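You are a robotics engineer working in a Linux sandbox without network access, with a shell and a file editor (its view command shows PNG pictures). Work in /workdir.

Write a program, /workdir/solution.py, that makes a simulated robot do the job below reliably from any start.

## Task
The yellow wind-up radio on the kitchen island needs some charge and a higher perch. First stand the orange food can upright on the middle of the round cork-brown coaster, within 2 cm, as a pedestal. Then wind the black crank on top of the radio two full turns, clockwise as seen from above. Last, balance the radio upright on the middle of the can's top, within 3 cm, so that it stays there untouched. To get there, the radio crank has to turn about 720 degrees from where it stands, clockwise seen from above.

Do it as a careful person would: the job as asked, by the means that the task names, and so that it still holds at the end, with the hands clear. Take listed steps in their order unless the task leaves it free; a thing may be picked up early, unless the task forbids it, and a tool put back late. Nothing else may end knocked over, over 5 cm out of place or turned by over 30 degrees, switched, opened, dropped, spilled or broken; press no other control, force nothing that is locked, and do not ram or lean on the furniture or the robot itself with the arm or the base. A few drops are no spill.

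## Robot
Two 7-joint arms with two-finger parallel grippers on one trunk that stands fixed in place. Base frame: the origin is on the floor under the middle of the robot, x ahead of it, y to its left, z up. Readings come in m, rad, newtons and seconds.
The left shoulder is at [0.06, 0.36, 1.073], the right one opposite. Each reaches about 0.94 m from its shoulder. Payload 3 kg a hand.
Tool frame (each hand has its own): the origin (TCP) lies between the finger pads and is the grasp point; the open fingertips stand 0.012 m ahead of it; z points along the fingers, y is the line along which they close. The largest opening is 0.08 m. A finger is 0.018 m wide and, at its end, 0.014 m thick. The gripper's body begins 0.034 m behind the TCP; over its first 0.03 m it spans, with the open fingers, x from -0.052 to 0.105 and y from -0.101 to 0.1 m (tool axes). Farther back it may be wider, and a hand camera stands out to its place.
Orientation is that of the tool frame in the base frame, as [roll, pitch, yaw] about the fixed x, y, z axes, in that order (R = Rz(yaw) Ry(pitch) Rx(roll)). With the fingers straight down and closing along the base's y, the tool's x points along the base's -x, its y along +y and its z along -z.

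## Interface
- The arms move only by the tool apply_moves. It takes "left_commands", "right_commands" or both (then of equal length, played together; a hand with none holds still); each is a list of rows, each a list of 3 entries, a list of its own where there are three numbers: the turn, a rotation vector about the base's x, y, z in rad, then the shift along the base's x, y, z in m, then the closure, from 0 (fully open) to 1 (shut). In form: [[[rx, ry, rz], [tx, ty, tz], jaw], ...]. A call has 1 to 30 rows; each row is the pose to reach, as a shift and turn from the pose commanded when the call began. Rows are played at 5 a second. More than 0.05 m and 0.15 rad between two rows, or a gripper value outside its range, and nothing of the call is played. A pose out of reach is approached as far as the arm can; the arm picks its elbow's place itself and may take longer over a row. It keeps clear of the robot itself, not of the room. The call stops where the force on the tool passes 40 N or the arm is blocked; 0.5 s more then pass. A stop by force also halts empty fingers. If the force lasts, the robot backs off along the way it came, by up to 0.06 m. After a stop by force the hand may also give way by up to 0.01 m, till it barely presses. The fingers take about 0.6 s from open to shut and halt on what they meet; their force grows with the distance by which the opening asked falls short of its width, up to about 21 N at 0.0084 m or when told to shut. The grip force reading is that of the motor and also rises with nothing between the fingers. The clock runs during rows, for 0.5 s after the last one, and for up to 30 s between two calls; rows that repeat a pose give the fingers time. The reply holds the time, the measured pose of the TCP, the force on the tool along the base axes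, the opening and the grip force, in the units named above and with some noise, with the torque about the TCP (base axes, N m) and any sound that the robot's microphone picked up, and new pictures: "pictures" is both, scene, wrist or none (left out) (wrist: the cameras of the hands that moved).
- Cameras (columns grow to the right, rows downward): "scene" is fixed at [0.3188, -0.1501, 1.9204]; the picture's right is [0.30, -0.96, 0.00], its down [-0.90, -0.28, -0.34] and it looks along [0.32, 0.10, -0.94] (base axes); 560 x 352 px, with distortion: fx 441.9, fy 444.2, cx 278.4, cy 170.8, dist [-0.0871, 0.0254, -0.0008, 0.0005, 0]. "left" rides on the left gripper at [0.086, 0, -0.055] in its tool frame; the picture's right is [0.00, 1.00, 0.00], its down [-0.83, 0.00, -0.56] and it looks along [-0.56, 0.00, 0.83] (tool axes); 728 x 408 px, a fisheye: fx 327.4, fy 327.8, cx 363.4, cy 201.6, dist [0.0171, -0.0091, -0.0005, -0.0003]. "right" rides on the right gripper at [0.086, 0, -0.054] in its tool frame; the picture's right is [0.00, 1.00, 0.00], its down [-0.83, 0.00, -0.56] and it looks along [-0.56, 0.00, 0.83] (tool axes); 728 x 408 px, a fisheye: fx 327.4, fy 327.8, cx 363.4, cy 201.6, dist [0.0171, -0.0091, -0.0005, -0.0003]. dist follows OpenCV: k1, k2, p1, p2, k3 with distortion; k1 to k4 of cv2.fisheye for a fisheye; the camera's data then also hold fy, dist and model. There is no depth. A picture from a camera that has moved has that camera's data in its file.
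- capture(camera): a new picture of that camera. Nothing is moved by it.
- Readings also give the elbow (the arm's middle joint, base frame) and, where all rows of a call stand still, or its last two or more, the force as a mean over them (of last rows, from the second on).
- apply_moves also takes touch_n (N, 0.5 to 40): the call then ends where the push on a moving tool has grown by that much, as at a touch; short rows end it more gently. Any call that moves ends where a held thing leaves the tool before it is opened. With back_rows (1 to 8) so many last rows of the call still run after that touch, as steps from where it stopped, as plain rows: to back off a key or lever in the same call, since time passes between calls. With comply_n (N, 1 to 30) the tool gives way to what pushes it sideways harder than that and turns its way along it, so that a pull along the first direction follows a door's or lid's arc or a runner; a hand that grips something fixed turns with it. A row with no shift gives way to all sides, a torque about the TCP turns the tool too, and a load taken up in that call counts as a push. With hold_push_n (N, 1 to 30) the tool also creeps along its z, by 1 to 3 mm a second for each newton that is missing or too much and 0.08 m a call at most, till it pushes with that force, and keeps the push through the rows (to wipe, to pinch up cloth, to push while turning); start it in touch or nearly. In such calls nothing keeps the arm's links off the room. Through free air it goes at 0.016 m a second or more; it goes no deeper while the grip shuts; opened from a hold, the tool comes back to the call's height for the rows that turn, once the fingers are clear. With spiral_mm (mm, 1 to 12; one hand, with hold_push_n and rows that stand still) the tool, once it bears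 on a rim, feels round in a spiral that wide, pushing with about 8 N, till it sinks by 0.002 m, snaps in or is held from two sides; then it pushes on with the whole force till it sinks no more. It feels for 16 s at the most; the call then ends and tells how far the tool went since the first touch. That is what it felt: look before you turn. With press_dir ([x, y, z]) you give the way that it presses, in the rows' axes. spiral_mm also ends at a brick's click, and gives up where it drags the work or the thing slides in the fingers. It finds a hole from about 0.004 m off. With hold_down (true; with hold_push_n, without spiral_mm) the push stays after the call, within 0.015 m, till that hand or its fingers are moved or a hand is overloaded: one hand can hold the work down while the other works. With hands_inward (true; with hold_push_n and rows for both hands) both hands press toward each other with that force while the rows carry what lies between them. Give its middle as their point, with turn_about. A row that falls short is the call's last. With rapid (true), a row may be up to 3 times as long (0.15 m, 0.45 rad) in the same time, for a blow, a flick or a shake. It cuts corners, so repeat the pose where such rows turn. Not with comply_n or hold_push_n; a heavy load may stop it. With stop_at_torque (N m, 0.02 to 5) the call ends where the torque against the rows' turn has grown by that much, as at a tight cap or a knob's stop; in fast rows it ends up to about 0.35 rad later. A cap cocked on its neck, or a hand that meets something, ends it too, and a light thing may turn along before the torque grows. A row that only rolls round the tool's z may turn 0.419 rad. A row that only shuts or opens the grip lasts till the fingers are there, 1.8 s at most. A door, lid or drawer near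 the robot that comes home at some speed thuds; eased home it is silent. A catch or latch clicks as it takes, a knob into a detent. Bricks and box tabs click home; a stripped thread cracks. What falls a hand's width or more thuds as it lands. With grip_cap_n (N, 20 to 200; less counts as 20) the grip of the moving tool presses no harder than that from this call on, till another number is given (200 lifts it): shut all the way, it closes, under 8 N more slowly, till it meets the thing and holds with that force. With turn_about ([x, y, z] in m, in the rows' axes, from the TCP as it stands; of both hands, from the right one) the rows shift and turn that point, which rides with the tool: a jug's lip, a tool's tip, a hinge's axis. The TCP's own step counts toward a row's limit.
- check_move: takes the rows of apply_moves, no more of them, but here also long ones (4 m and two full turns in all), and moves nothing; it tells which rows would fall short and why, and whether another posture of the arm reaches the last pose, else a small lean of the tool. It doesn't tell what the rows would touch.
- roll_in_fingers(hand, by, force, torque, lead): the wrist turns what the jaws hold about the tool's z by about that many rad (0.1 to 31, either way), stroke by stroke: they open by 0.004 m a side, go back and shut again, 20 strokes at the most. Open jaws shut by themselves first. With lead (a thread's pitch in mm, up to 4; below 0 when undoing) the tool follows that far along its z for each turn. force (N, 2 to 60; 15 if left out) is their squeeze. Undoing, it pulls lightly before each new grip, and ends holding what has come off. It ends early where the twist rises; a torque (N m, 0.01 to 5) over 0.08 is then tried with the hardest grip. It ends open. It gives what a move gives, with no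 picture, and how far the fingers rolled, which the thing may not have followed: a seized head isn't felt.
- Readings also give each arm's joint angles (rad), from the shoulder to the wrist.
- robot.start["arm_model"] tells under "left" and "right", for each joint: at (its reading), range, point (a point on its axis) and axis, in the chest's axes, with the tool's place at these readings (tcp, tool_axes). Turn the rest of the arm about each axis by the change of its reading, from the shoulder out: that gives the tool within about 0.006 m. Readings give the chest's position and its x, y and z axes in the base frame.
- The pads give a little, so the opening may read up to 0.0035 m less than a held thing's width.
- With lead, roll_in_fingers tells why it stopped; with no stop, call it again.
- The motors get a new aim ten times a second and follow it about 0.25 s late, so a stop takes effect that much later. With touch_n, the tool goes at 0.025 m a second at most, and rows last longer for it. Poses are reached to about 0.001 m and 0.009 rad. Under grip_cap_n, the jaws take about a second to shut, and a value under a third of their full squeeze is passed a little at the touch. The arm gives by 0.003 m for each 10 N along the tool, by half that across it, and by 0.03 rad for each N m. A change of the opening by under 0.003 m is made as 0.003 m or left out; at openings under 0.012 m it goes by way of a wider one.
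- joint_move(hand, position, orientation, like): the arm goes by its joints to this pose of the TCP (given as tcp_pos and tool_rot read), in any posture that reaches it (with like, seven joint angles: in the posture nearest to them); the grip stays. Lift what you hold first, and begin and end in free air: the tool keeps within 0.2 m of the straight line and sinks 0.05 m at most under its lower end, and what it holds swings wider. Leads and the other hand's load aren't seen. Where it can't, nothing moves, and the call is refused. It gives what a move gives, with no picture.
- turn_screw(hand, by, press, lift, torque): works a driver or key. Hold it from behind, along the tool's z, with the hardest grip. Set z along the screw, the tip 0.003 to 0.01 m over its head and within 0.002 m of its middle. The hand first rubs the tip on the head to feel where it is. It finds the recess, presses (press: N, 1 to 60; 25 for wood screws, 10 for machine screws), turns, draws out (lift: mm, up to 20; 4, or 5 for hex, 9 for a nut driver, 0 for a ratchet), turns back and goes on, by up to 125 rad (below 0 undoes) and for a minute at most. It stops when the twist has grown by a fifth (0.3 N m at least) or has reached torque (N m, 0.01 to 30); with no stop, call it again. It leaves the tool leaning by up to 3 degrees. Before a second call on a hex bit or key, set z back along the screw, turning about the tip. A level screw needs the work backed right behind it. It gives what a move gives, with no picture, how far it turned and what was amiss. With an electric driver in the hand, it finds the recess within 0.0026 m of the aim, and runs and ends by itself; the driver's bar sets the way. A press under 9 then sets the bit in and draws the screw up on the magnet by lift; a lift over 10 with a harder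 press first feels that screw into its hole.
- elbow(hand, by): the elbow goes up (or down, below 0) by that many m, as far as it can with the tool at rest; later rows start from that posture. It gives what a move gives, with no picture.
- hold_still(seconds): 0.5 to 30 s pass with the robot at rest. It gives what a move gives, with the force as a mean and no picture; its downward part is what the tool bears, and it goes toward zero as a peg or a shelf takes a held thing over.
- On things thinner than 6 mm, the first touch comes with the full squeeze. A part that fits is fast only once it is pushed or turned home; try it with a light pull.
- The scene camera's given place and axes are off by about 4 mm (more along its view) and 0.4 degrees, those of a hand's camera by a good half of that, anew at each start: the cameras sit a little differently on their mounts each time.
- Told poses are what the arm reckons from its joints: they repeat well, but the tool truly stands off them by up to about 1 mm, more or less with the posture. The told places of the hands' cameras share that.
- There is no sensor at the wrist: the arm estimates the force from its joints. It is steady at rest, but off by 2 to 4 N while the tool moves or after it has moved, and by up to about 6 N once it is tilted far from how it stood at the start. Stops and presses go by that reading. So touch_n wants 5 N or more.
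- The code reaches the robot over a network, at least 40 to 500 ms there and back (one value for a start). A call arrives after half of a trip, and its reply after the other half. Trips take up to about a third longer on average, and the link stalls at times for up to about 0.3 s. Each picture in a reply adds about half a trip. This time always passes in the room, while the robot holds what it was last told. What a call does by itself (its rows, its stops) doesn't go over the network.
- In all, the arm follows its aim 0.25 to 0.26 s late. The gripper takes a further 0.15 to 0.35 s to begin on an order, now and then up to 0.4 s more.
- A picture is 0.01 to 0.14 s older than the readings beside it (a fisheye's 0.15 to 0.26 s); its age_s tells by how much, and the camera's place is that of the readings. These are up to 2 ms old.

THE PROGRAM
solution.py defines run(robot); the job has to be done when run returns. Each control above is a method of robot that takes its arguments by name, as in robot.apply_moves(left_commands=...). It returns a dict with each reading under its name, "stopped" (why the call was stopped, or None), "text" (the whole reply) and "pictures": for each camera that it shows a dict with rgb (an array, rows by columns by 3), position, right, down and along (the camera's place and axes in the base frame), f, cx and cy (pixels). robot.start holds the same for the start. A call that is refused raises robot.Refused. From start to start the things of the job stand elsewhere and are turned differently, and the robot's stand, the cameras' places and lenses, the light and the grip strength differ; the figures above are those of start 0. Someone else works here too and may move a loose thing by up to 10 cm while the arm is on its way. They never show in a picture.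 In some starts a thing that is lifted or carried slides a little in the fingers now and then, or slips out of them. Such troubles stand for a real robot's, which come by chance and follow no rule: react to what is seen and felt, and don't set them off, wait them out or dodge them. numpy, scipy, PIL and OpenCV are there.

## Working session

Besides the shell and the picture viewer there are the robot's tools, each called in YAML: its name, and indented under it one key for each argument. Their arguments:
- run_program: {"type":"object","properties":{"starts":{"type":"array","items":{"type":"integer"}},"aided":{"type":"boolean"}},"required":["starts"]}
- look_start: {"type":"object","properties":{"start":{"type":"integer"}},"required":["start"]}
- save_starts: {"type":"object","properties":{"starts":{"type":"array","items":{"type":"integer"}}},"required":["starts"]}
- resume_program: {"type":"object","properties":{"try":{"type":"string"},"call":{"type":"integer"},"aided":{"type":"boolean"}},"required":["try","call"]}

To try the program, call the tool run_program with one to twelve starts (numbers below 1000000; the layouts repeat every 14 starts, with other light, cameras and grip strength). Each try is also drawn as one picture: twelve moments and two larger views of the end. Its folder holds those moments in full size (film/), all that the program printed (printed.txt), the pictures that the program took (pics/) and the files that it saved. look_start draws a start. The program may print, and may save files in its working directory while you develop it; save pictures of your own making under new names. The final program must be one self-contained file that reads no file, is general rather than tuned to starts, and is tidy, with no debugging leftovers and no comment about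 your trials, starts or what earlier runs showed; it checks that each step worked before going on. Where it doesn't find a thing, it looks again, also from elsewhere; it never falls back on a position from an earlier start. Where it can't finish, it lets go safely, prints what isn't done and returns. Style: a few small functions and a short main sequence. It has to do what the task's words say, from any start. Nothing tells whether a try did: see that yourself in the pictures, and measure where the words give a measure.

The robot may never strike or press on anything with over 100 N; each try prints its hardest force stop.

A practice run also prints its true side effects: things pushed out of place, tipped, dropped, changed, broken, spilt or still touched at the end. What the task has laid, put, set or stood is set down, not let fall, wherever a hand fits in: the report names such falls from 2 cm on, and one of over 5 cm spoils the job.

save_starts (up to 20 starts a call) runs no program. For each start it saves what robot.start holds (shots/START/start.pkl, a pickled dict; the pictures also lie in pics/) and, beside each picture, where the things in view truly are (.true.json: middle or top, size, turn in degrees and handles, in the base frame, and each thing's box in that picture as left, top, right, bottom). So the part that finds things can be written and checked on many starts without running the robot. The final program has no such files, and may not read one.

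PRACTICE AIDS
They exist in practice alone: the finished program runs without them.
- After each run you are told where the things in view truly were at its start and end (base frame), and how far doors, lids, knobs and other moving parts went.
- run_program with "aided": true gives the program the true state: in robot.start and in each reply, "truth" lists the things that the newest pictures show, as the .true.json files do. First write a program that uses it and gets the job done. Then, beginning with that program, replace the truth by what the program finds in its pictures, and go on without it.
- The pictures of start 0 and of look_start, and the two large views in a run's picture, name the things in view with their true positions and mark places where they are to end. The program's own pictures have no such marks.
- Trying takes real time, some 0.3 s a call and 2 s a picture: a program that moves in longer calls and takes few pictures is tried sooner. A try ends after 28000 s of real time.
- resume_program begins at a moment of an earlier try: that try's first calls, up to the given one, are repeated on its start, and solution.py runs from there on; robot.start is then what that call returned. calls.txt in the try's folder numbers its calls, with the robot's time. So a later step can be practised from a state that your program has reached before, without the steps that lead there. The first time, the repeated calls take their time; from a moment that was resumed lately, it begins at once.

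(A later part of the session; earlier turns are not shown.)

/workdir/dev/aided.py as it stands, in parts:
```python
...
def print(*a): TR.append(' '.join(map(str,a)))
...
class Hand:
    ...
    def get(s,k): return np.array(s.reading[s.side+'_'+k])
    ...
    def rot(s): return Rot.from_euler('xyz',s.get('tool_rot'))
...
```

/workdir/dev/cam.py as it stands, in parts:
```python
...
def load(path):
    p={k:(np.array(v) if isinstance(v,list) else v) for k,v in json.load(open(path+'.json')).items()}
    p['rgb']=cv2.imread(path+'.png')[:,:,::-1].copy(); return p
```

```bash
cd /workdir; sed -n 1,9p runs/010_start3/trace.txt | sed -E -e 's/ co\[[^]]*\],[-0-9.]*,0//' -e 's/ ra\[.*//' | cut -c1-170; echo; grep -E " r (stroke|after|knob)" runs/010_start0/trace.txt | sed -E -e 's/ co\[[^]]*\],[-0-9.]*,0//' -e 's/ can\[[^]]*\],[-0-9.]*,0//' | cut -c1-170; grep -n "def wind" -A26 dev/aided.py | tail -14
```

```text
6.7 l can hover [ 0.655 -0.134  1.078]  F [-0.8  0.1 -0.6] w 0.08  can[0.655, -0.134, 0.965],54.0,0
STOP can down stopped in row 6 (left hand): the force on the tool changed by as much as w
9.7 l can down [ 0.655 -0.134  1.033]  err35.0 F [-0.5  0.3  2.3] w 0.08 
11.4 l can grip [ 0.655 -0.134  1.033]  F [-1.5 -0.5 -0.7] w 0.0  can[0.66, -0.069, 0.965],55.0,0
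14.0 l can lifted [ 0.655 -0.134  1.063]  F [-0.4 -0.1 -0.2] w 0.0  can[0.66, -0.069, 0.965],55.0,0
17.9 l after slip [ 0.655 -0.134  1.08 ]  F [-1.3 -0.6 -0.6] w 0.08  can[0.66, -0.069, 0.965],55.0,0
20.2 l can hover [ 0.66  -0.069  1.078]  F [-0.8 -1.  -0.5] w 0.08  can[0.66, -0.069, 0.965],55.0,0
23.9 l can down [ 0.66  -0.069  0.999]  err1.1 F [-1.1 -0.9 -1.1] w 0.08 
26.1 l can grip [ 0.66  -0.069  0.998]  F [-2.3 -2.   0. ] w 0.0741  can[0.66, -0.069, 0.965],55.0,0

36.3 r knob down [ 0.769 -0.243  1.036]  err0.9 F [-0.9 -1.5  0.6] w 0.0499 
37.9 r knob grip [ 0.769 -0.244  1.036]  F [-1.  -1.9  0.8] w 0.0174  ra[0.77, -0.193, 0.958],-90.0,0 cr0.0
57.6 r stroke hover [ 0.65  -0.134  1.096]  F [-1.5 -0.7  0.9] w 0.08  ra[0.652, -0.084, 0.958],-97.0,0 cr-4.4
61.8 r knob down [ 0.65  -0.134  1.036]  err0.4 F [-0.7 -1.1  0.5] w 0.0499 
63.2 r knob grip [ 0.65  -0.134  1.036]  F [ 0.2 -0.9  1. ] w 0.0177 
71.8 r stroke [ 0.696 -0.07   1.036]  err0.5 F [0.7 1.2 1.2] w 0.0177 
74.8 r after stroke [ 0.696 -0.07   1.096]  F [-0.9 -1.   0.6] w 0.08 
84.7 r stroke hover [ 0.696 -0.07   1.096]  F [-1.6 -0.8  0.7] w 0.08  ra[0.652, -0.086, 0.958],-99.0,0 cr239.8
89.0 r knob down [ 0.696 -0.07   1.037]  err0.6 F [ 0.  -0.1  0.3] w 0.0499 
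90.4 r knob grip [ 0.696 -0.069  1.036]  F [0.  0.2 0.1] w 0.0177 
98.7 r stroke [ 0.609 -0.063  1.036]  err0.3 F [-1.9 -2.1  0.2] w 0.0177 
101.6 r after stroke [ 0.609 -0.063  1.096]  F [-0.5 -1.6 -0.2] w 0.0797 
107.2 r stroke hover [ 0.609 -0.062  1.096]  F [-0.7 -2.   0.5] w 0.0797  ra[0.651, -0.085, 0.958],-101.0,0 cr469.4
111.3 r knob down [ 0.609 -0.063  1.036]  err0.4 F [-1.2 -1.7  0.8] w 0.0496 
112.7 r knob grip [ 0.61  -0.063  1.036]  F [ 0.  -1.9  1. ] w 0.0177 
113.9 r stroke [ 0.62  -0.05   1.036]  err0.3 F [-2.  -3.5  1.1] w 0.0177 
117.0 r after stroke [ 0.621 -0.05   1.096]  F [-1.6 -1.1 -0.4] w 0.08 
122.2 r stroke hover [ 0.62  -0.05   1.096]  F [-1.2 -2.8  0.5] w 0.08  ra[0.651, -0.085, 0.958],-101.0,0 cr489.7
126.6 r knob down [ 0.62  -0.05   1.036]  err0.5 F [-0.9 -1.3  1.1] w 0.0499 
128.0 r knob grip [ 0.62  -0.05   1.036]  F [ 0.1 -0.3  0.8] w 0.0174 
135.7 r stroke [ 0.655 -0.135  1.036]  err0.9 F [-2.7 -3.5  1.9] w 0.0174 
138.5 r after stroke [ 0.656 -0.135  1.096]  F [-1.6 -0.9 -0.3] w 0.08 
119-        if left<np.radians(5): break
120-        by=min(left,np.radians(250)); h0=R.bearing(piv)+0.8+by/2
121-        g=at(knob,1.036)
122-        R.move(g+up(0.06),h0,0); R.look('stroke hover'); R.grip(0.05)
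123-        piv,yaw,knob,now=radio(); g=at(knob,1.036)
124-        R.move(g+up(0.025)); R.move(g,step=0.005,touch_n=10,tag='knob down'); R.grip(0,'knob grip')
125-        p0=R.pos; c=at(piv,p0[2])
126-        R.play([(c+Rot.from_rotvec(up(-a)).apply(p0-c),h0-a,0) for a in np.linspace(0,by,int(by/0.12)+2)[1:]],'stroke')
127-        R.grip(0.08); R.move(R.pos+up(0.06)); R.show('after stroke'); T['radio crank']['handles']=[list(R.pos)]; T['radio crank']['now']+=np.degrees(by)
128-def perch(h):
129-    for j in range(4):
130-        if perch_once(h): break
131-        h.grip(0.08); h.move(at(h.pos,max(1.10,h.pos[2]))); h.look('after slip')
132-def perch_once(h):
```

```bash
cd /workdir/dev; cat > see.py <<'EOF'
from itertools import product

import cv2
import numpy as np
from scipy.optimize import minimize
from scipy.spatial.transform import Rotation

TABLE = 0.91
OTHER, ORANGE, CORK, YELLOW, BLACK, METAL = range(6)

def box(x, y, z):
    return np.array(list(product(x, y, z)))

def drum(radius, z, x=0.0):
    turn = np.linspace(0, 2 * np.pi, 32, endpoint=False)
    return np.array([[x + radius * np.cos(a), radius * np.sin(a), h] for a in turn for h in z])

G = dict(bl=0.08, bw=0.035, bt=0.092, br=0.01, pl=0.088, pw=0.037, pt=0.094, hr=0.007, a0=0.103, a1=0.109, aw=0.006, ax=0.006,
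         kr=0.009, k1=0.133, cr=0.0365, lr=0.037, c0=0.003, c1=0.106)

def can_parts(eye, crank):
    return [(ORANGE, drum(G['cr'], (G['c0'], G['c1']))), (METAL, drum(G['lr'], (G['c1'], 0.11)))]

def coaster_parts(eye, crank):
    return [(CORK, drum(0.05, (0, 0.006)))]

def radio_parts(eye, crank):
    g = G
    body = np.vstack([box((-g['bl'], g['bl']), (-w, w), (0.004, h)) for w, h in ((g['bw'], g['bt']-g['br']), (g['bw']-.3*g['br'], g['bt']-.3*g['br']), (g['bw']-g['br'], g['bt']))])
    outer = [(eye[0] > g['bl'], box((g['bl'], g['pl']), (-g['pw'], g['pw']), (0, g['pt']))),
             (eye[0] < -g['bl'], box((-g['bl'], -g['pl']), (-g['pw'], g['pw']), (0, g['pt']))),
             (eye[1] < -0.035, box((-0.075, -0.022), (-0.035, -0.036), (0.012, 0.066))),
             (eye[1] < -0.035, box((0.031, 0.049), (-0.035, -0.052), (0.021, 0.039))),
             (eye[1] < -0.035, box((-0.011, -0.005), (-0.035, -0.055), (0.028, 0.036)))]
    handle = [drum(g['hr'], (g['bt'], g['a0'])), box((-g['ax'], 0.052), (-g['aw'], g['aw']), (g['a0'], g['a1'])), drum(g['kr'], (g['a1'], g['k1']), 0.048)]
    turn = Rotation.from_euler('z', -crank)
    return ([(BLACK, part) for near, part in outer if not near] + [(YELLOW, body)]
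            + [(BLACK, part) for near, part in outer if near] + [(BLACK, turn.apply(part)) for part in handle])

def pad_parts(eye, crank):
    return [(BLACK, box((-0.009, 0.009), (s * 0.04, s * 0.054), (-0.012, 0.008))) for s in (-1, 1)]

def project(picture, points):
    d = points - picture['position']
    x, y, z = (d @ picture[axis] for axis in ('right', 'down', 'along'))
    r = np.hypot(x, y) + 1e-9
    angle = np.arctan2(r, z)
    scale = angle * np.polyval([*picture['dist'][::-1], 1], angle ** 2) / r
    return (picture['f'] * x * scale + picture['cx']).astype('f4'), (picture['fy'] * y * scale + picture['cy']).astype('f4')

def sample(image, picture, points):
    return cv2.remap(image, *project(picture, points), cv2.INTER_LINEAR)

def prepare(picture):
    rgb = picture['rgb'].astype('f4') / 255
    _, sat, val = cv2.split(cv2.cvtColor(rgb, cv2.COLOR_RGB2HSV))
    pale = (sat < 0.3) & (val > 0.3)
    low, high = np.percentile(val[pale], [60, 90])
    rgb /= np.median(rgb[pale & (val >= low) & (val <= high)], axis=0)
    row, col = np.indices(val.shape)
    x, y = (col - picture['cx']) / picture['f'], (row - picture['cy']) / picture['fy']
    clear = (np.hypot(x, y) < 1.08) & (y < 0.5) & ((y < 0.22) | (abs(x) < 0.3))
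    return dict(picture, rgb=rgb, clear=clear.astype('f4'))

def classify(rgb):
    hue, sat, val = cv2.split(cv2.cvtColor(rgb, cv2.COLOR_RGB2HSV))
    return np.select([(hue > 39) & (hue < 65) & (sat > 0.4) & (val > 0.35), val < 0.42,
                      (hue > 15) & (hue < 29) & (sat > 0.5), (hue > 27) & (hue < 41) & (sat > 0.28) & (sat < 0.62)],
                     [YELLOW, BLACK, ORANGE, CORK], OTHER)

def placed(shape, pose, eye):
    """pose: x y z yaw crank pitch"""
    turn = Rotation.from_euler('yz', [pose[5], pose[3]])
    return [(colour, turn.apply(part) + pose[:3]) for colour, part in shape(turn.inv().apply(eye - pose[:3]), pose[4])]

class Window:
    def __init__(self, picture, shape, pose, size, margin=0.025):
        self.eye, self.shape, self.size = picture['position'], shape, size
        points = np.vstack([part for _, part in placed(shape, pose, self.eye)])
        self.level = np.median(points[:, 2])
        flat = self.flatten(points)
        self.corner = flat.min(0) - margin
        self.pitch = (flat.max(0) + margin - self.corner) / size
        row, col = np.indices((size, size))
        grid = np.dstack([self.corner + np.dstack([col, row]) * self.pitch, np.full(row.shape, self.level)])
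        self.rgb = sample(picture['rgb'], picture, grid)
        self.clear = sample(picture['clear'], picture, grid) > 0.99
        self.colours = classify(self.rgb)[self.clear]

    def flatten(self, points):
        drop = np.maximum(self.eye[2] - points[:, 2:], 0.01)
        return self.eye[:2] + (points[:, :2] - self.eye[:2]) * (self.eye[2] - self.level) / drop

    def draw(self, pose):
        labels = np.zeros((self.size, self.size), np.uint8)
        for colour, part in placed(self.shape, pose, self.eye):
            outline = np.rint((self.flatten(part) - self.corner) / self.pitch * 16).astype('i4')
            cv2.fillConvexPoly(labels, cv2.convexHull(outline), colour, shift=4)
        return labels

    def overlap(self, pose, keys):
        drawn = self.draw(pose)
        labels = drawn[self.clear]
        return np.mean([((labels == c) & (self.colours == c)).sum() / ((drawn == c).sum() * 0.3 + 0.7 * (labels == c).sum() + ((labels != c) & (self.colours == c)).sum() + 1) for c in keys])

    def tones(self, k=20):
        px = self.rgb[self.clear]
        from scipy.cluster.vq import kmeans2, vq
        book, _ = kmeans2(px[::7], k, minit='++', seed=0)
        self.tone = vq(px, book)[0]; self.k = k

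    def info(self, pose):
        joint = np.bincount(self.draw(pose)[self.clear].astype(int) * self.k + self.tone, minlength=6 * self.k).reshape(6, -1) + 0.01
        return (joint * np.log(joint / joint.sum(1, keepdims=True))).sum() / joint.sum()

STEP = np.array([0.006, 0.006, 0.006, 0.08, 0.12, 0.06])
def refine(score, pose, free):
    basis = np.diag(STEP)[list(free)]
    simplex = np.vstack([np.zeros(len(basis)), np.eye(len(basis))])
    best = minimize(lambda q: -score(pose + q @ basis), simplex[0], method='Nelder-Mead', options=dict(initial_simplex=simplex, xatol=0.02, fatol=1e-3))
    return pose + best.x @ basis
EOF
cat > data.py <<'EOF'
import pickle,glob,numpy as np
from scipy.spatial.transform import Rotation as Rot
def truth_poses(ts):
    T={t['name']:t for t in ts}; P={}
    for n,k in (('peaches can','can'),('coaster','coaster')):
        if n in T: P[k]=np.array([*T[n]['centre'][:2],T[n]['foot_top_z'][0],0,0,0])
    if 'radio crank' in T and 'crank weather radio' in T:
        c,r=T['radio crank'],T['crank weather radio']
        P['radio']=np.array([*c['pivot'][:2],c['pivot'][2]-0.1,np.radians(r['yaw']),np.radians(c['now']),0])
    return P
def shots(pat='../runs/0*_start*'):
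    for d in sorted(glob.glob(pat)):
        try: L=pickle.load(open(d+'/log.pkl','rb'))
        except FileNotFoundError: continue
        for i,(tag,r) in enumerate(L):
            for c,p in r['pictures'].items():
                if c!='scene': yield d.split('/')[-1],i,tag,c,p,r,truth_poses(r.get('truth',[]))
EOF
cat > geom.py <<'EOF'
from see import *; from data import *
np.set_printoptions(precision=4,suppress=True,linewidth=170)
W=[];C=[]
for d,i,tag,c,p,r,P in shots('../runs/010*'):
    if tag in('radio hover','stroke hover','radio grasp hover') and 'radio' in P and d[-1] in '025':
        w=Window(prepare(p),radio_parts,P['radio'],300); w.tones(); W.append([w,P['radio'],(0,1,3,4)])
    if tag in('can hover','can stood') and 'can' in P and (tag=='can hover'):
        w=Window(prepare(p),can_parts,P['can'],300); w.tones(); C.append([w,P['can'],(0,1)])
for S,keys in ((W,'bl bw bt br pl pw pt hr a0 a1 aw ax kr k1'.split()),(C,'cr lr c0 c1'.split())):
  for it in range(3):
    for e in S: e[1]=refine(e[0].info,e[1],e[2])
    for k in keys:
        v0=G[k]; sc=[]
        ds=np.arange(-3,4)*(0.001 if it<2 else 0.0005)
        for dv in ds: G[k]=v0+dv; sc.append(sum(e[0].info(e[1]) for e in S))
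        G[k]=round(v0+ds[np.argmax(sc)],4)
    print({k:float(G[k]) for k in keys})
ims=[]
for w,pose,_ in W[::max(1,len(W)//10)][:10]+C[:5]:
    l=w.draw(pose); im=np.clip(w.rgb[:,:,::-1]*220,0,255).astype(np.uint8); im[~w.clear]//=2
    im[cv2.morphologyEx(l,cv2.MORPH_GRADIENT,np.ones((2,2)))>0]=(255,0,255); ims.append(im)
cv2.imwrite('v.png',np.vstack([np.hstack(ims[j:j+5]) for j in (0,5,10)]))
EOF
time python3 geom.py
```

```text
{'bl': 0.077, 'bw': 0.034, 'bt': 0.093, 'br': 0.011, 'pl': 0.085, 'pw': 0.034, 'pt': 0.091, 'hr': 0.007, 'a0': 0.103, 'a1': 0.109, 'aw': 0.006, 'ax': 0.004, 'kr': 0.008, 'k1': 0.134}
{'bl': 0.076, 'bw': 0.034, 'bt': 0.093, 'br': 0.011, 'pl': 0.085, 'pw': 0.034, 'pt': 0.09, 'hr': 0.007, 'a0': 0.104, 'a1': 0.11, 'aw': 0.006, 'ax': 0.004, 'kr': 0.008, 'k1': 0.134}
{'bl': 0.076, 'bw': 0.034, 'bt': 0.093, 'br': 0.011, 'pl': 0.085, 'pw': 0.0345, 'pt': 0.09, 'hr': 0.007, 'a0': 0.1045, 'a1': 0.11, 'aw': 0.006, 'ax': 0.0045, 'kr': 0.008, 'k1': 0.134}
{'cr': 0.0365, 'lr': 0.036, 'c0': 0.0, 'c1': 0.104}
{'cr': 0.0365, 'lr': 0.036, 'c0': -0.003, 'c1': 0.106}
{'cr': 0.0365, 'lr': 0.036, 'c0': -0.0045, 'c1': 0.107}
real	0m8.450s
user	0m8.231s
sys	0m0.311s
```

View /workdir/dev/v.png

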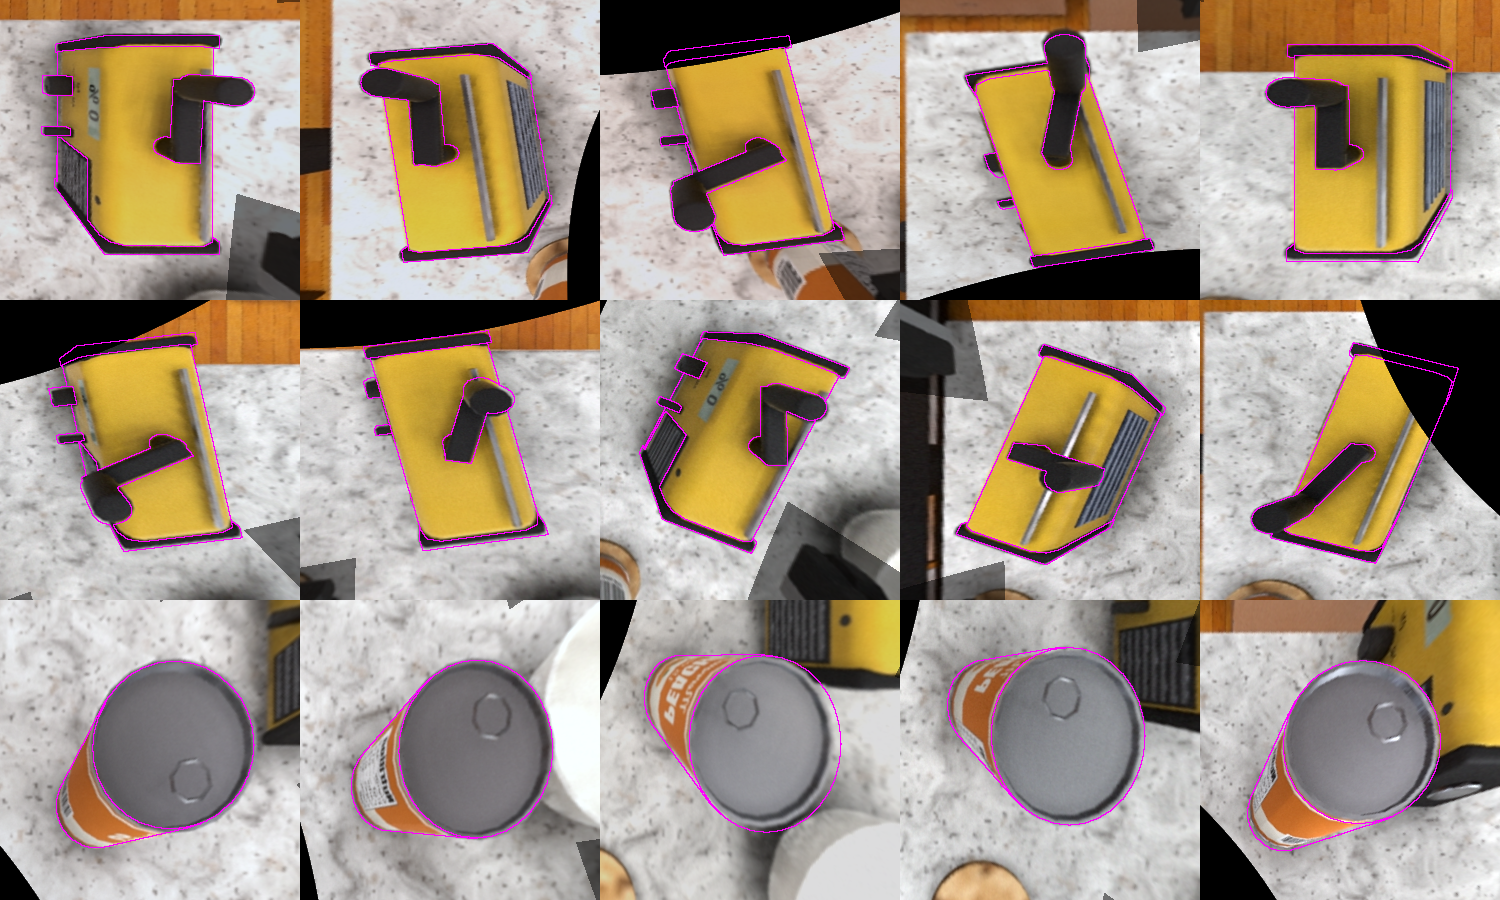

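```bash
cd /workdir/dev; python3 - <<'EOF'
s=open('see.py').read()
a=s.index('G = dict'); b=s.index('def can_parts')
s=s[:a]+"""G = dict(bl=0.0765, bw=0.0345, bt=0.093, br=0.011, pl=0.0855, pw=0.0355, pt=0.091, hr=0.007, a0=0.104, a1=0.11, aw=0.006, ax=0.005,
         kr=0.0085, k1=0.134, cr=0.0365, lr=0.0362, c0=0.0, c1=0.106, sx=0.05, s0=0.02, s1=0.07, px=0.009, p0=-0.012, p1=0.008, pi=0.04, po=0.054)

"""+s[b:]
s=s.replace("""             (eye[1] < -0.035, box((0.031""","""             (eye[1] > 0.035, box((-g['sx'], g['sx']), (0.035, 0.036), (g['s0'], g['s1']))),
             (eye[1] < -0.035, box((0.031""")
s=s.replace("box((-0.009, 0.009), (s * 0.04, s * 0.054), (-0.012, 0.008))","box((-G['px'], G['px']), (s * G['pi'], s * G['po']), (G['p0'], G['p1']))")
s+='''
THINGS = dict(can=(can_parts, (ORANGE,), 0.03), coaster=(coaster_parts, (CORK,), 0.006), radio=(radio_parts, (YELLOW, BLACK), 0.08))

def search(picture, name, base):
    shape, keys, height = THINGS[name]
    grid = np.stack(np.meshgrid(np.arange(0.48, 1.02, 0.015), np.arange(-0.42, 0.55, 0.015), base), -1)[:, :, 0]
    share = cv2.blur((classify(picture['rgb']) == keys[0]) * picture['clear'], (15, 15))
    spots = grid[sample(share, picture, grid + [0, 0, height]) > 0.15]
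    best = (0, None)
    for spot in spots:
        for yaw in np.arange(0, np.pi, np.pi / 6) if name == 'radio' else [0]:
            pose = np.array([*spot, yaw, 0, 0])
            score = Window(picture, shape, pose, 40).overlap(pose, keys[:1])
            if score > best[0]: best = (score, pose)
    return best[1], len(spots)

def locate(picture, name, base=TABLE, mi=True):
    shape, keys, _ = THINGS[name]
    pose, n = search(picture, name, base)
    if pose is None: return None, 0, 0
    free = (0, 1, 3) if name == 'radio' else (0, 1)
    w = Window(picture, shape, pose, 120, 0.04)
    pose = refine(lambda p: w.overlap(p, keys), pose, free)
    w = Window(picture, shape, pose, 260)
    if name == 'radio':
        pose = max((pose + [0, 0, 0, flip, crank, 0] for flip in (0, np.pi) for crank in np.arange(0, 6.28, 0.15)), key=lambda p: w.overlap(p, keys))
        free = (0, 1, 3, 4)
    pose = refine(lambda p: w.overlap(p, keys), pose, free)
    if mi:
        w.tones(); pose = refine(w.info, pose, free)
    return pose, w.overlap(pose, keys), n

def pad_shift(picture, tcp, rot):
    w_pose = np.array([*tcp, 0, 0, 0.0])
    local = dict(picture, position=rot.inv().apply(picture['position'] - tcp) * [-1, 1, -1], clear=np.ones_like(picture['clear']),
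                 **{k: rot.inv().apply(picture[k]) * [-1, 1, -1] for k in ('right', 'down', 'along')})
    w = Window(local, pad_parts, np.zeros(6), 200, 0.008)
    pose = refine(lambda p: w.overlap(p, (BLACK,)), np.zeros(6), (0, 1))
    return pose[:3] * [-1, 1, -1], w.overlap(pose, (BLACK,)), w, pose
'''
open('see.py','w').write(s)
EOF
cat > geom2.py <<'EOF'
from see import *; from data import *
import os
np.set_printoptions(precision=4,suppress=True,linewidth=170)
S=[]
for i in sorted(int(d) for d in os.listdir('../shots'))[:30]:
    s=pickle.load(open(f'../shots/{i}/start.pkl','rb'))
    for c in('left','right'):
        sh,sc,w,pose=pad_shift(prepare(s['pictures'][c]),np.array(s[c+'_tcp_pos']),Rot.from_euler('xyz',s[c+'_tool_rot'])); S.append([w,pose])
print(np.mean([e[1] for e in S],0),np.std([e[1] for e in S],0))
for it in range(3):
    m=np.mean([e[1] for e in S],0)
    for e in S: e[1]=e[1]-m*[1,0,0,0,0,0]
    for k in 'px p0 p1 pi po'.split():
        v0=G[k]; sc=[]; ds=np.arange(-4,5)*0.0005
        for dv in ds: G[k]=v0+dv; sc.append(sum(e[0].overlap(e[1],(BLACK,)) for e in S))
        G[k]=round(v0+ds[np.argmax(sc)],4)
    for e in S: e[1]=refine(lambda p:e[0].overlap(p,(BLACK,)),e[1],(0,1))
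    print({k:float(G[k]) for k in 'px p0 p1 pi po'.split()},np.mean([e[1] for e in S],0)[:2],np.std([e[1] for e in S],0)[:2],np.percentile([e[0].overlap(e[1],(BLACK,)) for e in S],[0,10,50,90]))
W=[]
for d,i,tag,c,p,r,P in shots('../runs/010*'):
    if tag in('stroke hover',) and 'radio' in P:
        w=Window(prepare(p),radio_parts,P['radio'],200); w.tones(); W.append([w,refine(w.info,P['radio'],(0,1,3,4))])
for it in range(2):
  for k in 'sx s0 s1'.split():
    v0=G[k]; sc=[]; ds=np.arange(-5,6)*0.002
    for dv in ds: G[k]=v0+dv; sc.append(sum(e[0].info(e[1]) for e in W))
    G[k]=round(v0+ds[np.argmax(sc)],4); print(k,G[k])
EOF
time python3 geom2.py
```

```text
[-0.002  -0.0007  0.      0.      0.      0.    ] [0.0021 0.0019 0.     0.     0.     0.    ]
{'px': 0.007, 'p0': -0.012, 'p1': 0.006, 'pi': 0.0405, 'po': 0.052} [ 0.0002 -0.0006] [0.002  0.0019] [0.4138 0.5342 0.6405 0.7661]
{'px': 0.006, 'p0': -0.0125, 'p1': 0.004, 'pi': 0.04, 'po': 0.051} [-0.     -0.0005] [0.0019 0.0019] [0.4925 0.5931 0.6967 0.773 ]
{'px': 0.0065, 'p0': -0.0125, 'p1': 0.004, 'pi': 0.0405, 'po': 0.051} [ 0.0003 -0.0006] [0.0019 0.0019] [0.4934 0.6045 0.7064 0.7959]
sx 0.056
s0 0.01
s1 0.076
sx 0.058
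s0 0.0
s1 0.076
real	0m6.195s
user	0m6.044s
sys	0m0.332s
```

```bash
cd /workdir/dev; sed -i 's/sx=0.05, s0=0.02, s1=0.07/sx=0.057, s0=0.015, s1=0.076/' see.py; cat > pads.py <<'EOF'
from see import *; from data import *
import os
np.set_printoptions(precision=2,suppress=True,linewidth=170)
def sideways(picture,tcp,rot):
    across=np.arange(-0.066,0.0661,0.0002)
    grid=np.stack(np.meshgrid(np.arange(-0.014,0.018,0.0005),across,0.0),-1)[:,:,0]
    val=sample(picture['rgb'].max(2),picture,tcp+grid@rot.as_matrix().T)
    val=np.clip(val,0.3,0.5)
    n=170; m=50
    fit=cv2.matchTemplate(val[:n+2*m],np.ascontiguousarray(val[::-1][m:m+n]),cv2.TM_CCOEFF_NORMED).ravel()
    return (fit.argmax()-m)*0.0001,fit.max(),val
ids=sorted(int(d) for d in os.listdir('../shots'));V=[]
for c in ('left','right'):
    S=[pickle.load(open(f'../shots/{i}/start.pkl','rb')) for i in ids]
    ims=np.array([cv2.cvtColor(s['pictures'][c]['rgb'],cv2.COLOR_RGB2GRAY).astype(np.float32) for s in S]); m=np.median(ims,0)
    out=[]
    for s,im in zip(S,ims):
        d=[]
        for x0,x1 in ((190,240),(490,540)):
            r=cv2.matchTemplate(im[265:380,x0-15:x1+15],m[280:365,x0:x1],cv2.TM_CCOEFF_NORMED); j=np.unravel_index(r.argmax(),r.shape); d.append(j[1]-15)
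        e,q,val=sideways(prepare(s['pictures'][c]),np.array(s[c+'_tcp_pos']),Rot.from_euler('xyz',s[c+'_tool_rot'])); V.append(val)
        out.append((np.mean(d),e*1e3,q))
    out=np.array(out); k=np.polyfit(out[:,0],out[:,1],1); res=out[:,1]-np.polyval(k,out[:,0])
    print(c,k,out[:,1].std(),res.std(),np.abs(res).max(),np.percentile(out[:,2],[0,10,50]))
last=None
for d,i,tag,c,p,r,P in shots('../runs/010*'):
    if r[c+'_grip_width']>0.079 and c=='left':
        e,q,_=sideways(prepare(p),np.array(r[c+'_tcp_pos']),Rot.from_euler('xyz',r[c+'_tool_rot']))
        if d!=last: print('\n',d,end=' '); last=d
        print('%.1f(%.2f)'%(e*1e3,q),end=' ')
EOF
python3 pads.py
```

```text
left [0.34 0.89] 1.3501224224327049 0.2393712087437527 0.6439803874137063 [0.67 0.77 0.88]
right [ 0.34 -1.65] 1.4733512442350225 0.19412907574306212 0.48657917353138824 [0.7  0.77 0.9 ]

 010_start0 2.9(0.96) 3.3(0.77) 3.2(0.95) 3.0(0.84) 3.3(0.87) 3.4(0.83) 
 010_start1 -0.2(0.94) 0.1(0.99) 0.1(0.70) 
 010_start11 1.4(0.96) 1.3(0.67) 1.5(0.21) 1.2(0.78) 
 010_start2 2.3(0.94) 
 010_start3 -1.0(0.80) -0.9(0.84) -0.7(0.82) -0.9(0.90) -0.7(0.92) -0.9(0.64) -0.6(0.73) -0.9(0.69) 
 010_start5 1.8(0.90) 1.6(0.81) 1.6(0.86) 1.8(0.51) 1.2(0.35) 1.5(0.74) 
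```

```bash
cd /workdir/dev; cat > ev.py <<'EOF'
from see import *; from data import *
import os,json,time,sys
from multiprocessing import Pool
np.set_printoptions(precision=1,suppress=True,linewidth=170)
exec(open('pads.py').read().split('ids=')[0].split('np.set_print')[1].split('\n',1)[1])
def wrap(a): return (a+np.pi)%(2*np.pi)-np.pi
def job(a):
    key,c,p,r,P,name=a
    p=prepare(p); rot=Rot.from_euler('xyz',r[c+'_tool_rot'])
    if r[c+'_grip_width']>0.079: p['position']=p['position']-rot.apply([0,sideways(p,np.array(r[c+'_tcp_pos']),rot)[0],0])
    out=[];t=time.time()
    for mi in (False,True):
        pose,sc,n=locate(p,name,P[name][2],mi)
        if pose is None: return key,name,None
        e=pose-P[name]; out.append(np.r_[(e[:3]@rot.as_matrix())[:2]*1e3,np.degrees(wrap(e[3:5])),sc*100])
    return key,name,np.r_[out[0],out[1],n,time.time()-t]
J=[]
if sys.argv[1]=='start':
  for i in sorted(int(d) for d in os.listdir('../shots'))[:28]:
    s=pickle.load(open(f'../shots/{i}/start.pkl','rb'))
    P=truth_poses([t for c in ('scene','left','right') for t in json.load(open(f'../shots/{i}/pics/000_{c}.true.json'))['things']])
    for c in('left','right'):
        for name in P: J.append(((i,c),c,s['pictures'][c],s,P,name))
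else:
  for d,i,tag,c,p,r,P in shots():
    for name in {'can hover':['can'],'can stood':['can','coaster'],'over coaster':['coaster'],'radio hover':['radio'],'stroke hover':['radio'],'radio grasp hover':['radio'],'perched':['radio'],'dragged':['radio']}.get(tag,[]):
        if name in P: J.append(((d,i,tag),c,p,r,P,name))
with Pool(2) as pool: R=pool.map(job,J)
for name in THINGS:
    print(name,'none:',[k for k,n,e in R if n==name and e is None])
    E=np.array([e for k,n,e in R if n==name and e is not None]); good=(np.abs(E[:,5:7]).max(1)<8)&(np.abs(E[:,7:9]).max(1)<8)
    print(' n',len(E),good.sum(),'\n mean',E[good].mean(0),'\n std ',E[good].std(0),'\n max ',np.abs(E[good]).max(0),'\n min score',np.sort(E[good,9])[:6])
    for (k,n,e),g in zip([x for x in R if x[1]==name and x[2] is not None],good):
        if not g: print('  bad',k,e)
EOF
export OMP_NUM_THREADS=1; time python3 ev.py close; time python3 ev.py start
```

```text
can none: []
 n 15 13 
 mean [ 1.8 -0.3  0.   0.  40.6  0.6 -0.5  0.   0.  39.  24.2  0.1] 
 std  [ 2.3  0.6  0.   0.   7.4  2.9  0.5  0.   0.   7.2 16.4  0. ] 
 max  [ 6.2  1.3  0.   0.  54.9  4.8  1.5  0.   0.  52.  57.   0.2] 
 min score [29.6 29.6 30.5 34.9 35.2 36.7]
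  bad ('010_start0', 1, 'can hover') [  -3.7 -199.8    0.     0.    35.2  -14.9 -227.6    0.     0.    25.2   36.     0.2]
  bad ('010_start11', 6, 'can stood') [ 6.7 -0.8  0.   0.  39.9 10.4 -1.1  0.   0.  30.5 47.   0.2]
coaster none: []
 n 14 13 
 mean [ 2.8 -0.4  0.   0.  25.1  0.5 -0.5  0.   0.  25.  14.8  0.1] 
 std  [4.7 1.7 0.  0.  3.3 2.7 1.9 0.  0.  3.3 2.2 0. ] 
 max  [14.   4.7  0.   0.  31.   5.8  5.8  0.   0.  30.9 21.   0.1] 
 min score [20.7 22.1 22.5 22.5 22.8 23.3]
  bad ('010_start11', 4, 'over coaster') [ 8.5 -2.3  0.   0.  28.5  9.5 -2.2  0.   0.  28.5 15.   0.1]
radio none: []
 n 53 37 
 mean [ 3.5 -0.6 -0.1  0.6 76.9  4.2 -0.5 -0.   0.5 75.9 56.4  1. ] 
 std  [1.6 1.1 0.9 1.5 6.1 1.7 1.1 0.6 1.6 6.5 4.7 0.1] 
 max  [ 6.4  2.3  2.5  5.2 87.5  7.4  2.1  1.9  6.5 87.  66.   1.2] 
 min score [60.7 62.8 63.8 67.8 68.1 69. ]
  bad ('004_start5', 26, 'perched') [   3.1  -39.2 -141.1  -23.2   33.5  -33.7  -35.5 -147.9  -38.    19.3   37.     0.9]
  bad ('010_start0', 15, 'stroke hover') [   3.7   -1.  -179.6   66.2   46.4    5.8   -0.1 -179.8   63.9   46.    61.     1.1]
  bad ('010_start11', 7, 'radio hover') [ 8.4 -3.  -3.2 -2.8 69.2  8.8 -3.  -2.9  0.1 68.4 60.   1. ]
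  bad ('010_start11', 13, 'radio hover') [ 6.6 -2.3 -0.5  3.2 67.7 11.9 -2.3  0.5  0.5 62.1 62.   1.1]
  bad ('010_start11', 14, 'stroke hover') [ 6.1  2.   2.   1.5 65.1  8.2  1.2  0.4  0.5 64.  51.   0.9]
  bad ('010_start11', 15, 'stroke hover') [   8.5    1.6 -175.2   19.2   43.2   13.1    0.1 -179.2   18.4   41.6   58.     1.1]
  bad ('010_start11', 16, 'stroke hover') [10.6  0.4 -0.3  0.5 68.4 11.4  2.6  0.1  6.3 66.3 51.   1. ]
  bad ('010_start11', 17, 'stroke hover') [ 8.9  1.2  1.5  2.2 72.7  9.4  0.7  0.4  0.3 71.8 41.   0.9]
  bad ('010_start2', 9, 'stroke hover') [ 7.2 -1.5  0.6  0.3 67.6  8.2 -0.1  0.1  0.6 66.1 61.   1.1]
  bad ('010_start2', 11, 'stroke hover') [   3.2   -0.6 -179.7  179.6   73.2    4.1    0.3  179.4 -179.9   72.5   54.     1. ]
  bad ('010_start3', 16, 'dragged') [  7.3  -1.2 174.7 169.5  64.3  10.1  -1.7 179.1 170.7  61.4  53.    1. ]
  bad ('010_start3', 19, 'stroke hover') [   3.8   -0.7 -177.1   57.2   44.3    6.8   -1.4 -179.6   61.8   43.3   69.     1.3]
  bad ('010_start3', 21, 'stroke hover') [   3.5   -0.  -179.1 -179.1   66.5    4.2   -0.4  180.   179.3   65.8   49.     1. ]
  bad ('010_start3', 28, 'perched') [ 7.1  0.7  0.   4.1 77.3  8.6  0.3  0.   3.9 76.7 47.   0.9]
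  bad ('010_start5', 15, 'stroke hover') [   5.    -0.7    1.1 -159.7   51.9    5.8   -0.9    0.6 -167.5   51.6   67.     1.2]
  bad ('010_start5', 17, 'stroke hover') [   2.6   -0.3  179.9  179.7   79.1    3.    -0.6 -179.7  179.3   79.1   45.     0.9]
can none: []
 n 56 22 
 mean [  3.5  -0.1   0.    0.   44.2   0.5  -1.1   0.    0.   43.3 147.1   0.3] 
 std  [ 2.4  4.8  0.   0.   7.6  2.5  2.4  0.   0.   7.4 87.   0.1] 
 max  [  8.   10.2   0.    0.   59.4   4.9   4.9   0.    0.   57.7 340.    0.6] 
 min score [31.3 33.1 33.1 33.7 35.8 36.9]
  bad (0, 'left') [123.4 604.8   0.    0.   50.4 139.5 552.2   0.    0.   37.5 126.    0.3]
  bad (0, 'right') [-363.1 -321.7    0.     0.    57.3 -311.5 -310.1    0.     0.    37.4  357.     0.6]
  bad (1, 'left') [ 216.5 -354.4    0.     0.    25.3  184.  -312.2    0.     0.     3.5  104.     0.3]
  bad (1, 'right') [264.   98.9   0.    0.   62.1 264.   39.9   0.    0.   41.  263.    0.5]
  bad (2, 'left') [151.3 614.5   0.    0.   44.4 150.  569.2   0.    0.   36.9  99.    0.3]
  bad (2, 'right') [ -45.5 -203.5    0.     0.    39.1  -36.5 -206.5    0.     0.    37.3  200.     0.4]
  bad (3, 'right') [  39.  -219.5    0.     0.    36.8   46.2 -222.     0.     0.    35.9  195.     0.4]
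  bad (4, 'right') [   6.9 -322.2    0.     0.    39.6    9.3 -320.5    0.     0.    39.4  300.     0.5]
  bad (6, 'right') [-378.4 -306.3    0.     0.    50.1 -339.8 -305.4    0.     0.    41.1  425.     0.7]
  bad (7, 'right') [-407.1 -306.9    0.     0.    55.1 -355.7 -305.2    0.     0.    32.4  267.     0.5]
  bad (8, 'right') [ -27.  -433.8    0.     0.    36.1  -24.3 -439.6    0.     0.    34.6  243.     0.5]
  bad (9, 'left') [ 226.9 -207.3    0.     0.    31.5  223.8 -224.6    0.     0.    28.3   91.     0.2]
  bad (9, 'right') [250.6 127.5   0.    0.   48.2 249.4  79.7   0.    0.   39.6 303.    0.6]
  bad (10, 'right') [-315.2 -225.1    0.     0.    41.9 -287.3 -211.     0.     0.    28.1  413.     0.7]
  bad (11, 'right') [-171.8 -256.8    0.     0.    48.4 -165.8 -256.8    0.     0.    48.3  218.     0.4]
  bad (12, 'right') [  65.3 -401.5    0.     0.    40.1   71.6 -403.6    0.     0.    39.6  275.     0.5]
  bad (13, 'right') [ -98.8 -258.7    0.     0.    35.5 -104.  -256.5    0.     0.    35.1  212.     0.4]
  bad (14, 'right') [ -82.1 -339.7    0.     0.    36.1  -93.  -368.     0.     0.    30.8  132.     0.3]
  bad (15, 'left') [269.1 431.7   0.    0.   47.6 270.8 401.9   0.    0.   43.3  89.    0.2]
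  bad (15, 'right') [-224.1 -431.8    0.     0.    49.6 -182.6 -429.9    0.     0.    32.2  225.     0.5]
  bad (16, 'left') [ 133.  -171.6    0.     0.    34.2  129.5 -165.2    0.     0.    30.8  121.     0.3]
  bad (17, 'right') [-308.2 -227.3    0.     0.    43.8 -271.1 -223.4    0.     0.    31.9  271.     0.5]
  bad (18, 'right') [229.8 105.    0.    0.   55.4 228.9  50.4   0.    0.   35.6 271.    0.5]
  bad (100, 'left') [157.1 552.1   0.    0.   45.3 159.4 546.8   0.    0.   44.1 159.    0.4]
  bad (100, 'right') [167.  270.7   0.    0.   60.4 171.  198.4   0.    0.   35.  210.    0.4]
  bad (101, 'left') [183.5 617.1   0.    0.   51.7 197.  567.5   0.    0.   44.9 172.    0.4]
  bad (101, 'right') [-312.3 -236.9    0.     0.    44.3 -234.1 -225.     0.     0.    22.9  267.     0.5]
  bad (102, 'right') [228.9 191.6   0.    0.   64.2 232.6 123.5   0.    0.   36.9 373.    0.6]
  bad (103, 'left') [ 196.3 -375.7    0.     0.    32.6  224.6 -410.1    0.     0.    29.8  112.     0.3]
  bad (104, 'left') [  94.7 -293.5    0.     0.    33.5  123.2 -264.7    0.     0.    10.8  167.     0.4]
  bad (105, 'right') [120.6 148.3   0.    0.   47.3 120.1  95.8   0.    0.   34.9 249.    0.5]
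  bad (106, 'left') [159.5 419.7   0.    0.   54.1 165.9 375.9   0.    0.   46.2  94.    0.2]
  bad (106, 'right') [158.5 136.4   0.    0.   54.8 158.9  52.8   0.    0.   29.9 333.    0.6]
  bad (107, 'left') [ 235.2 -215.1    0.     0.    35.2  232.2 -209.1    0.     0.    32.9  138.     0.3]
coaster none: []
 n 56 53 
 mean [ 1.3 -2.5  0.   0.  89.   0.8 -1.6  0.   0.  88.8 48.3  0.1] 
 std  [ 3.1  4.2  0.   0.  13.7  2.9  2.6  0.   0.  13.6  7.1  0. ] 
 max  [ 8.3 22.9  0.   0.  97.2  7.1  7.9  0.   0.  96.5 60.   0.1] 
 min score [14.2 39.1 66.  73.8 82.4 82.6]
  bad (11, 'right') [12.2 -9.5  0.   0.  82.7  9.9 -7.2  0.   0.  82.7 54.   0.1]
  bad (14, 'right') [  6.1 -13.4   0.    0.   79.4   5.4 -12.8   0.    0.   79.3  48.    0.1]
  bad (15, 'right') [ 8.5 -0.7  0.   0.  91.6  8.9 -1.9  0.   0.  91.5 48.   0.1]
radio none: [(6, 'left'), (13, 'left')]
 n 54 22 
 mean [ 0.6 -2.6  2.7  1.  77.1  2.8 -1.1  0.  -0.7 76.6 88.9  1.5] 
 std  [ 3.3  5.5 14.7  3.7  8.1  2.6  3.1  1.2  1.6  2.7 10.3  0.2] 
 max  [ 10.7  24.5  70.1  15.4  81.7   7.7   6.2   2.2   3.8  80.3 118.    1.9] 
 min score [69.5 71.1 73.9 75.1 75.2 75.5]
  bad (0, 'right') [ 10.9 -28.8  89.3  57.   33.8   5.8  -2.9  -0.3  59.9  57.3  47.    1. ]
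  bad (1, 'left') [  47.2   -5.7 -144.2   13.6   32.4   40.2   11.9  171.6   28.5   24.3   35.     0.8]
  bad (2, 'left') [ 4.9  8.8  0.  -2.5 78.4  7.3  9.1  1.8 -0.6 75.1 82.   1.4]
  bad (2, 'right') [ 5.  -3.5 -1.1  0.5 81.1  8.3 -4.2 -1.1  0.2 78.4 85.   1.4]
  bad (3, 'left') [ 6.5  8.8  0.4 -1.2 72.2  8.3  9.4  1.5 -0.9 71.4 73.   1.3]
  bad (3, 'right') [ 5.4 -2.5  0.4  0.4 78.9 10.7 -3.4 -0.1 -2.3 74.7 95.   1.5]
  bad (4, 'left') [  0.4  -0.1  -0.2 173.2  73.4   0.4  -0.1  -0.2 172.5  73.4  87.    1.3]
  bad (5, 'left') [  18.6    2.4   16.6  175.6   50.8   -5.7   -3.    -0.7 -165.7   59.8   62.     1.1]
  bad (6, 'right') [ 56.6 -48.2  99.7  11.7  40.5  44.7 -26.4  68.3   7.8  36.6  65.    1.2]
  bad (7, 'right') [  5.   -4.8  -0.7 158.6  74.4   6.1  -5.1  -1.7 165.2  74.1  79.    1.4]
  bad (8, 'left') [  41.7    0.6 -163.3  173.1   40.7    4.    -1.7  178.6  169.3   41.3   64.     1.2]
  bad (9, 'left') [  47.2   -5.9 -154.2 -109.5   32.    47.2   -5.9 -154.2 -109.3   32.    30.     0.7]
  bad (9, 'right') [10.2 -7.6 -0.9 -2.  73.6 10.1 -7.7 -0.7  2.1 73.7 87.   1.5]
  bad (10, 'left') [ -33.9   42.    76.1 -179.    37.3  -26.3   46.5   77.8  179.    35.8   16.     0.6]
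  bad (10, 'right') [ 31.9 -43.1 103.1  25.7  35.   29.   -8.3  55.3  34.9  30.5  68.    1.3]
  bad (11, 'left') [ 0.5  9.5  0.6  1.  71.   3.1 10.7  2.  -0.3 69.3 89.   1.4]
  bad (11, 'right') [ 14.4  -1.5   2.4  10.4  66.5  20.1  -3.    0.2   7.5  64.1 104.    1.7]
  bad (12, 'left') [  29.9    3.1   19.  -178.5   48.3    2.3   -3.2   -0.9 -173.5   59.6   68.     1.2]
  bad (13, 'right') [ 6.5 -2.9 -0.6  1.4 75.7  8.3 -3.7 -1.9  0.6 74.6 81.   1.5]
  bad (14, 'left') [  40.9   -6.1 -153.9 -130.1   33.1   22.3   -1.1  178.5 -132.9   21.5   35.     0.8]
  bad (14, 'right') [  8.1 -10.5  -1.5  -1.5  78.    9.6 -10.6  -1.6  -4.1  77.   84.    1.4]
  bad (15, 'left') [ 7.8  8.   0.5 -2.9 79.  10.   9.5  1.9 -2.2 77.6 93.   1.5]
  bad (15, 'right') [ 8.2 -1.6 -0.4  7.4 79.4 13.4 -1.9 -0.1  0.1 75.8 98.   1.7]
  bad (17, 'right') [ -3.8   2.1  30.3  41.6  50.8   6.7  -3.9  -0.2 -21.9  71.3  87.    1.5]
  bad (19, 'left') [  25.2    7.1   16.6 -173.4   52.6    2.7    1.2   -0.4 -178.7   60.3   73.     1.3]
  bad (19, 'right') [ 6.3 -2.2 -0.7 -0.5 78.5 11.9 -2.3  0.  -3.3 74.4 96.   1.7]
  bad (101, 'right') [ 15.1 -17.1  64.5  21.2  41.2   7.4  -1.4  37.6  35.7  46.   68.    1.2]
  bad (103, 'left') [  49.    -4.1 -150.4 -122.8   29.8   69.7    0.4 -118.3 -137.9   21.3   32.     0.7]
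  bad (104, 'right') [ 7.  -6.1 -1.6 -3.2 77.2 10.5 -7.2 -0.5 -5.1 74.4 87.   1.4]
  bad (106, 'left') [ -0.2  -0.9  -0.6 171.2  67.7  -0.9  -1.5  -0.9 173.2  67.1  80.    1.3]
  bad (107, 'left') [  59.8  -13.  -132.2  -77.2   20.5   58.7   -5.6 -136.4  -78.1   18.6   25.     0.6]
  bad (107, 'right') [ 43.1 -43.2  95.6  14.1  35.8  45.  -35.2  69.7  -1.5  30.7  51.    1. ]
real	0m30.623s
user	0m59.439s
sys	0m0.232s

real	0m53.079s
user	1m44.447s
sys	0m0.183s
```

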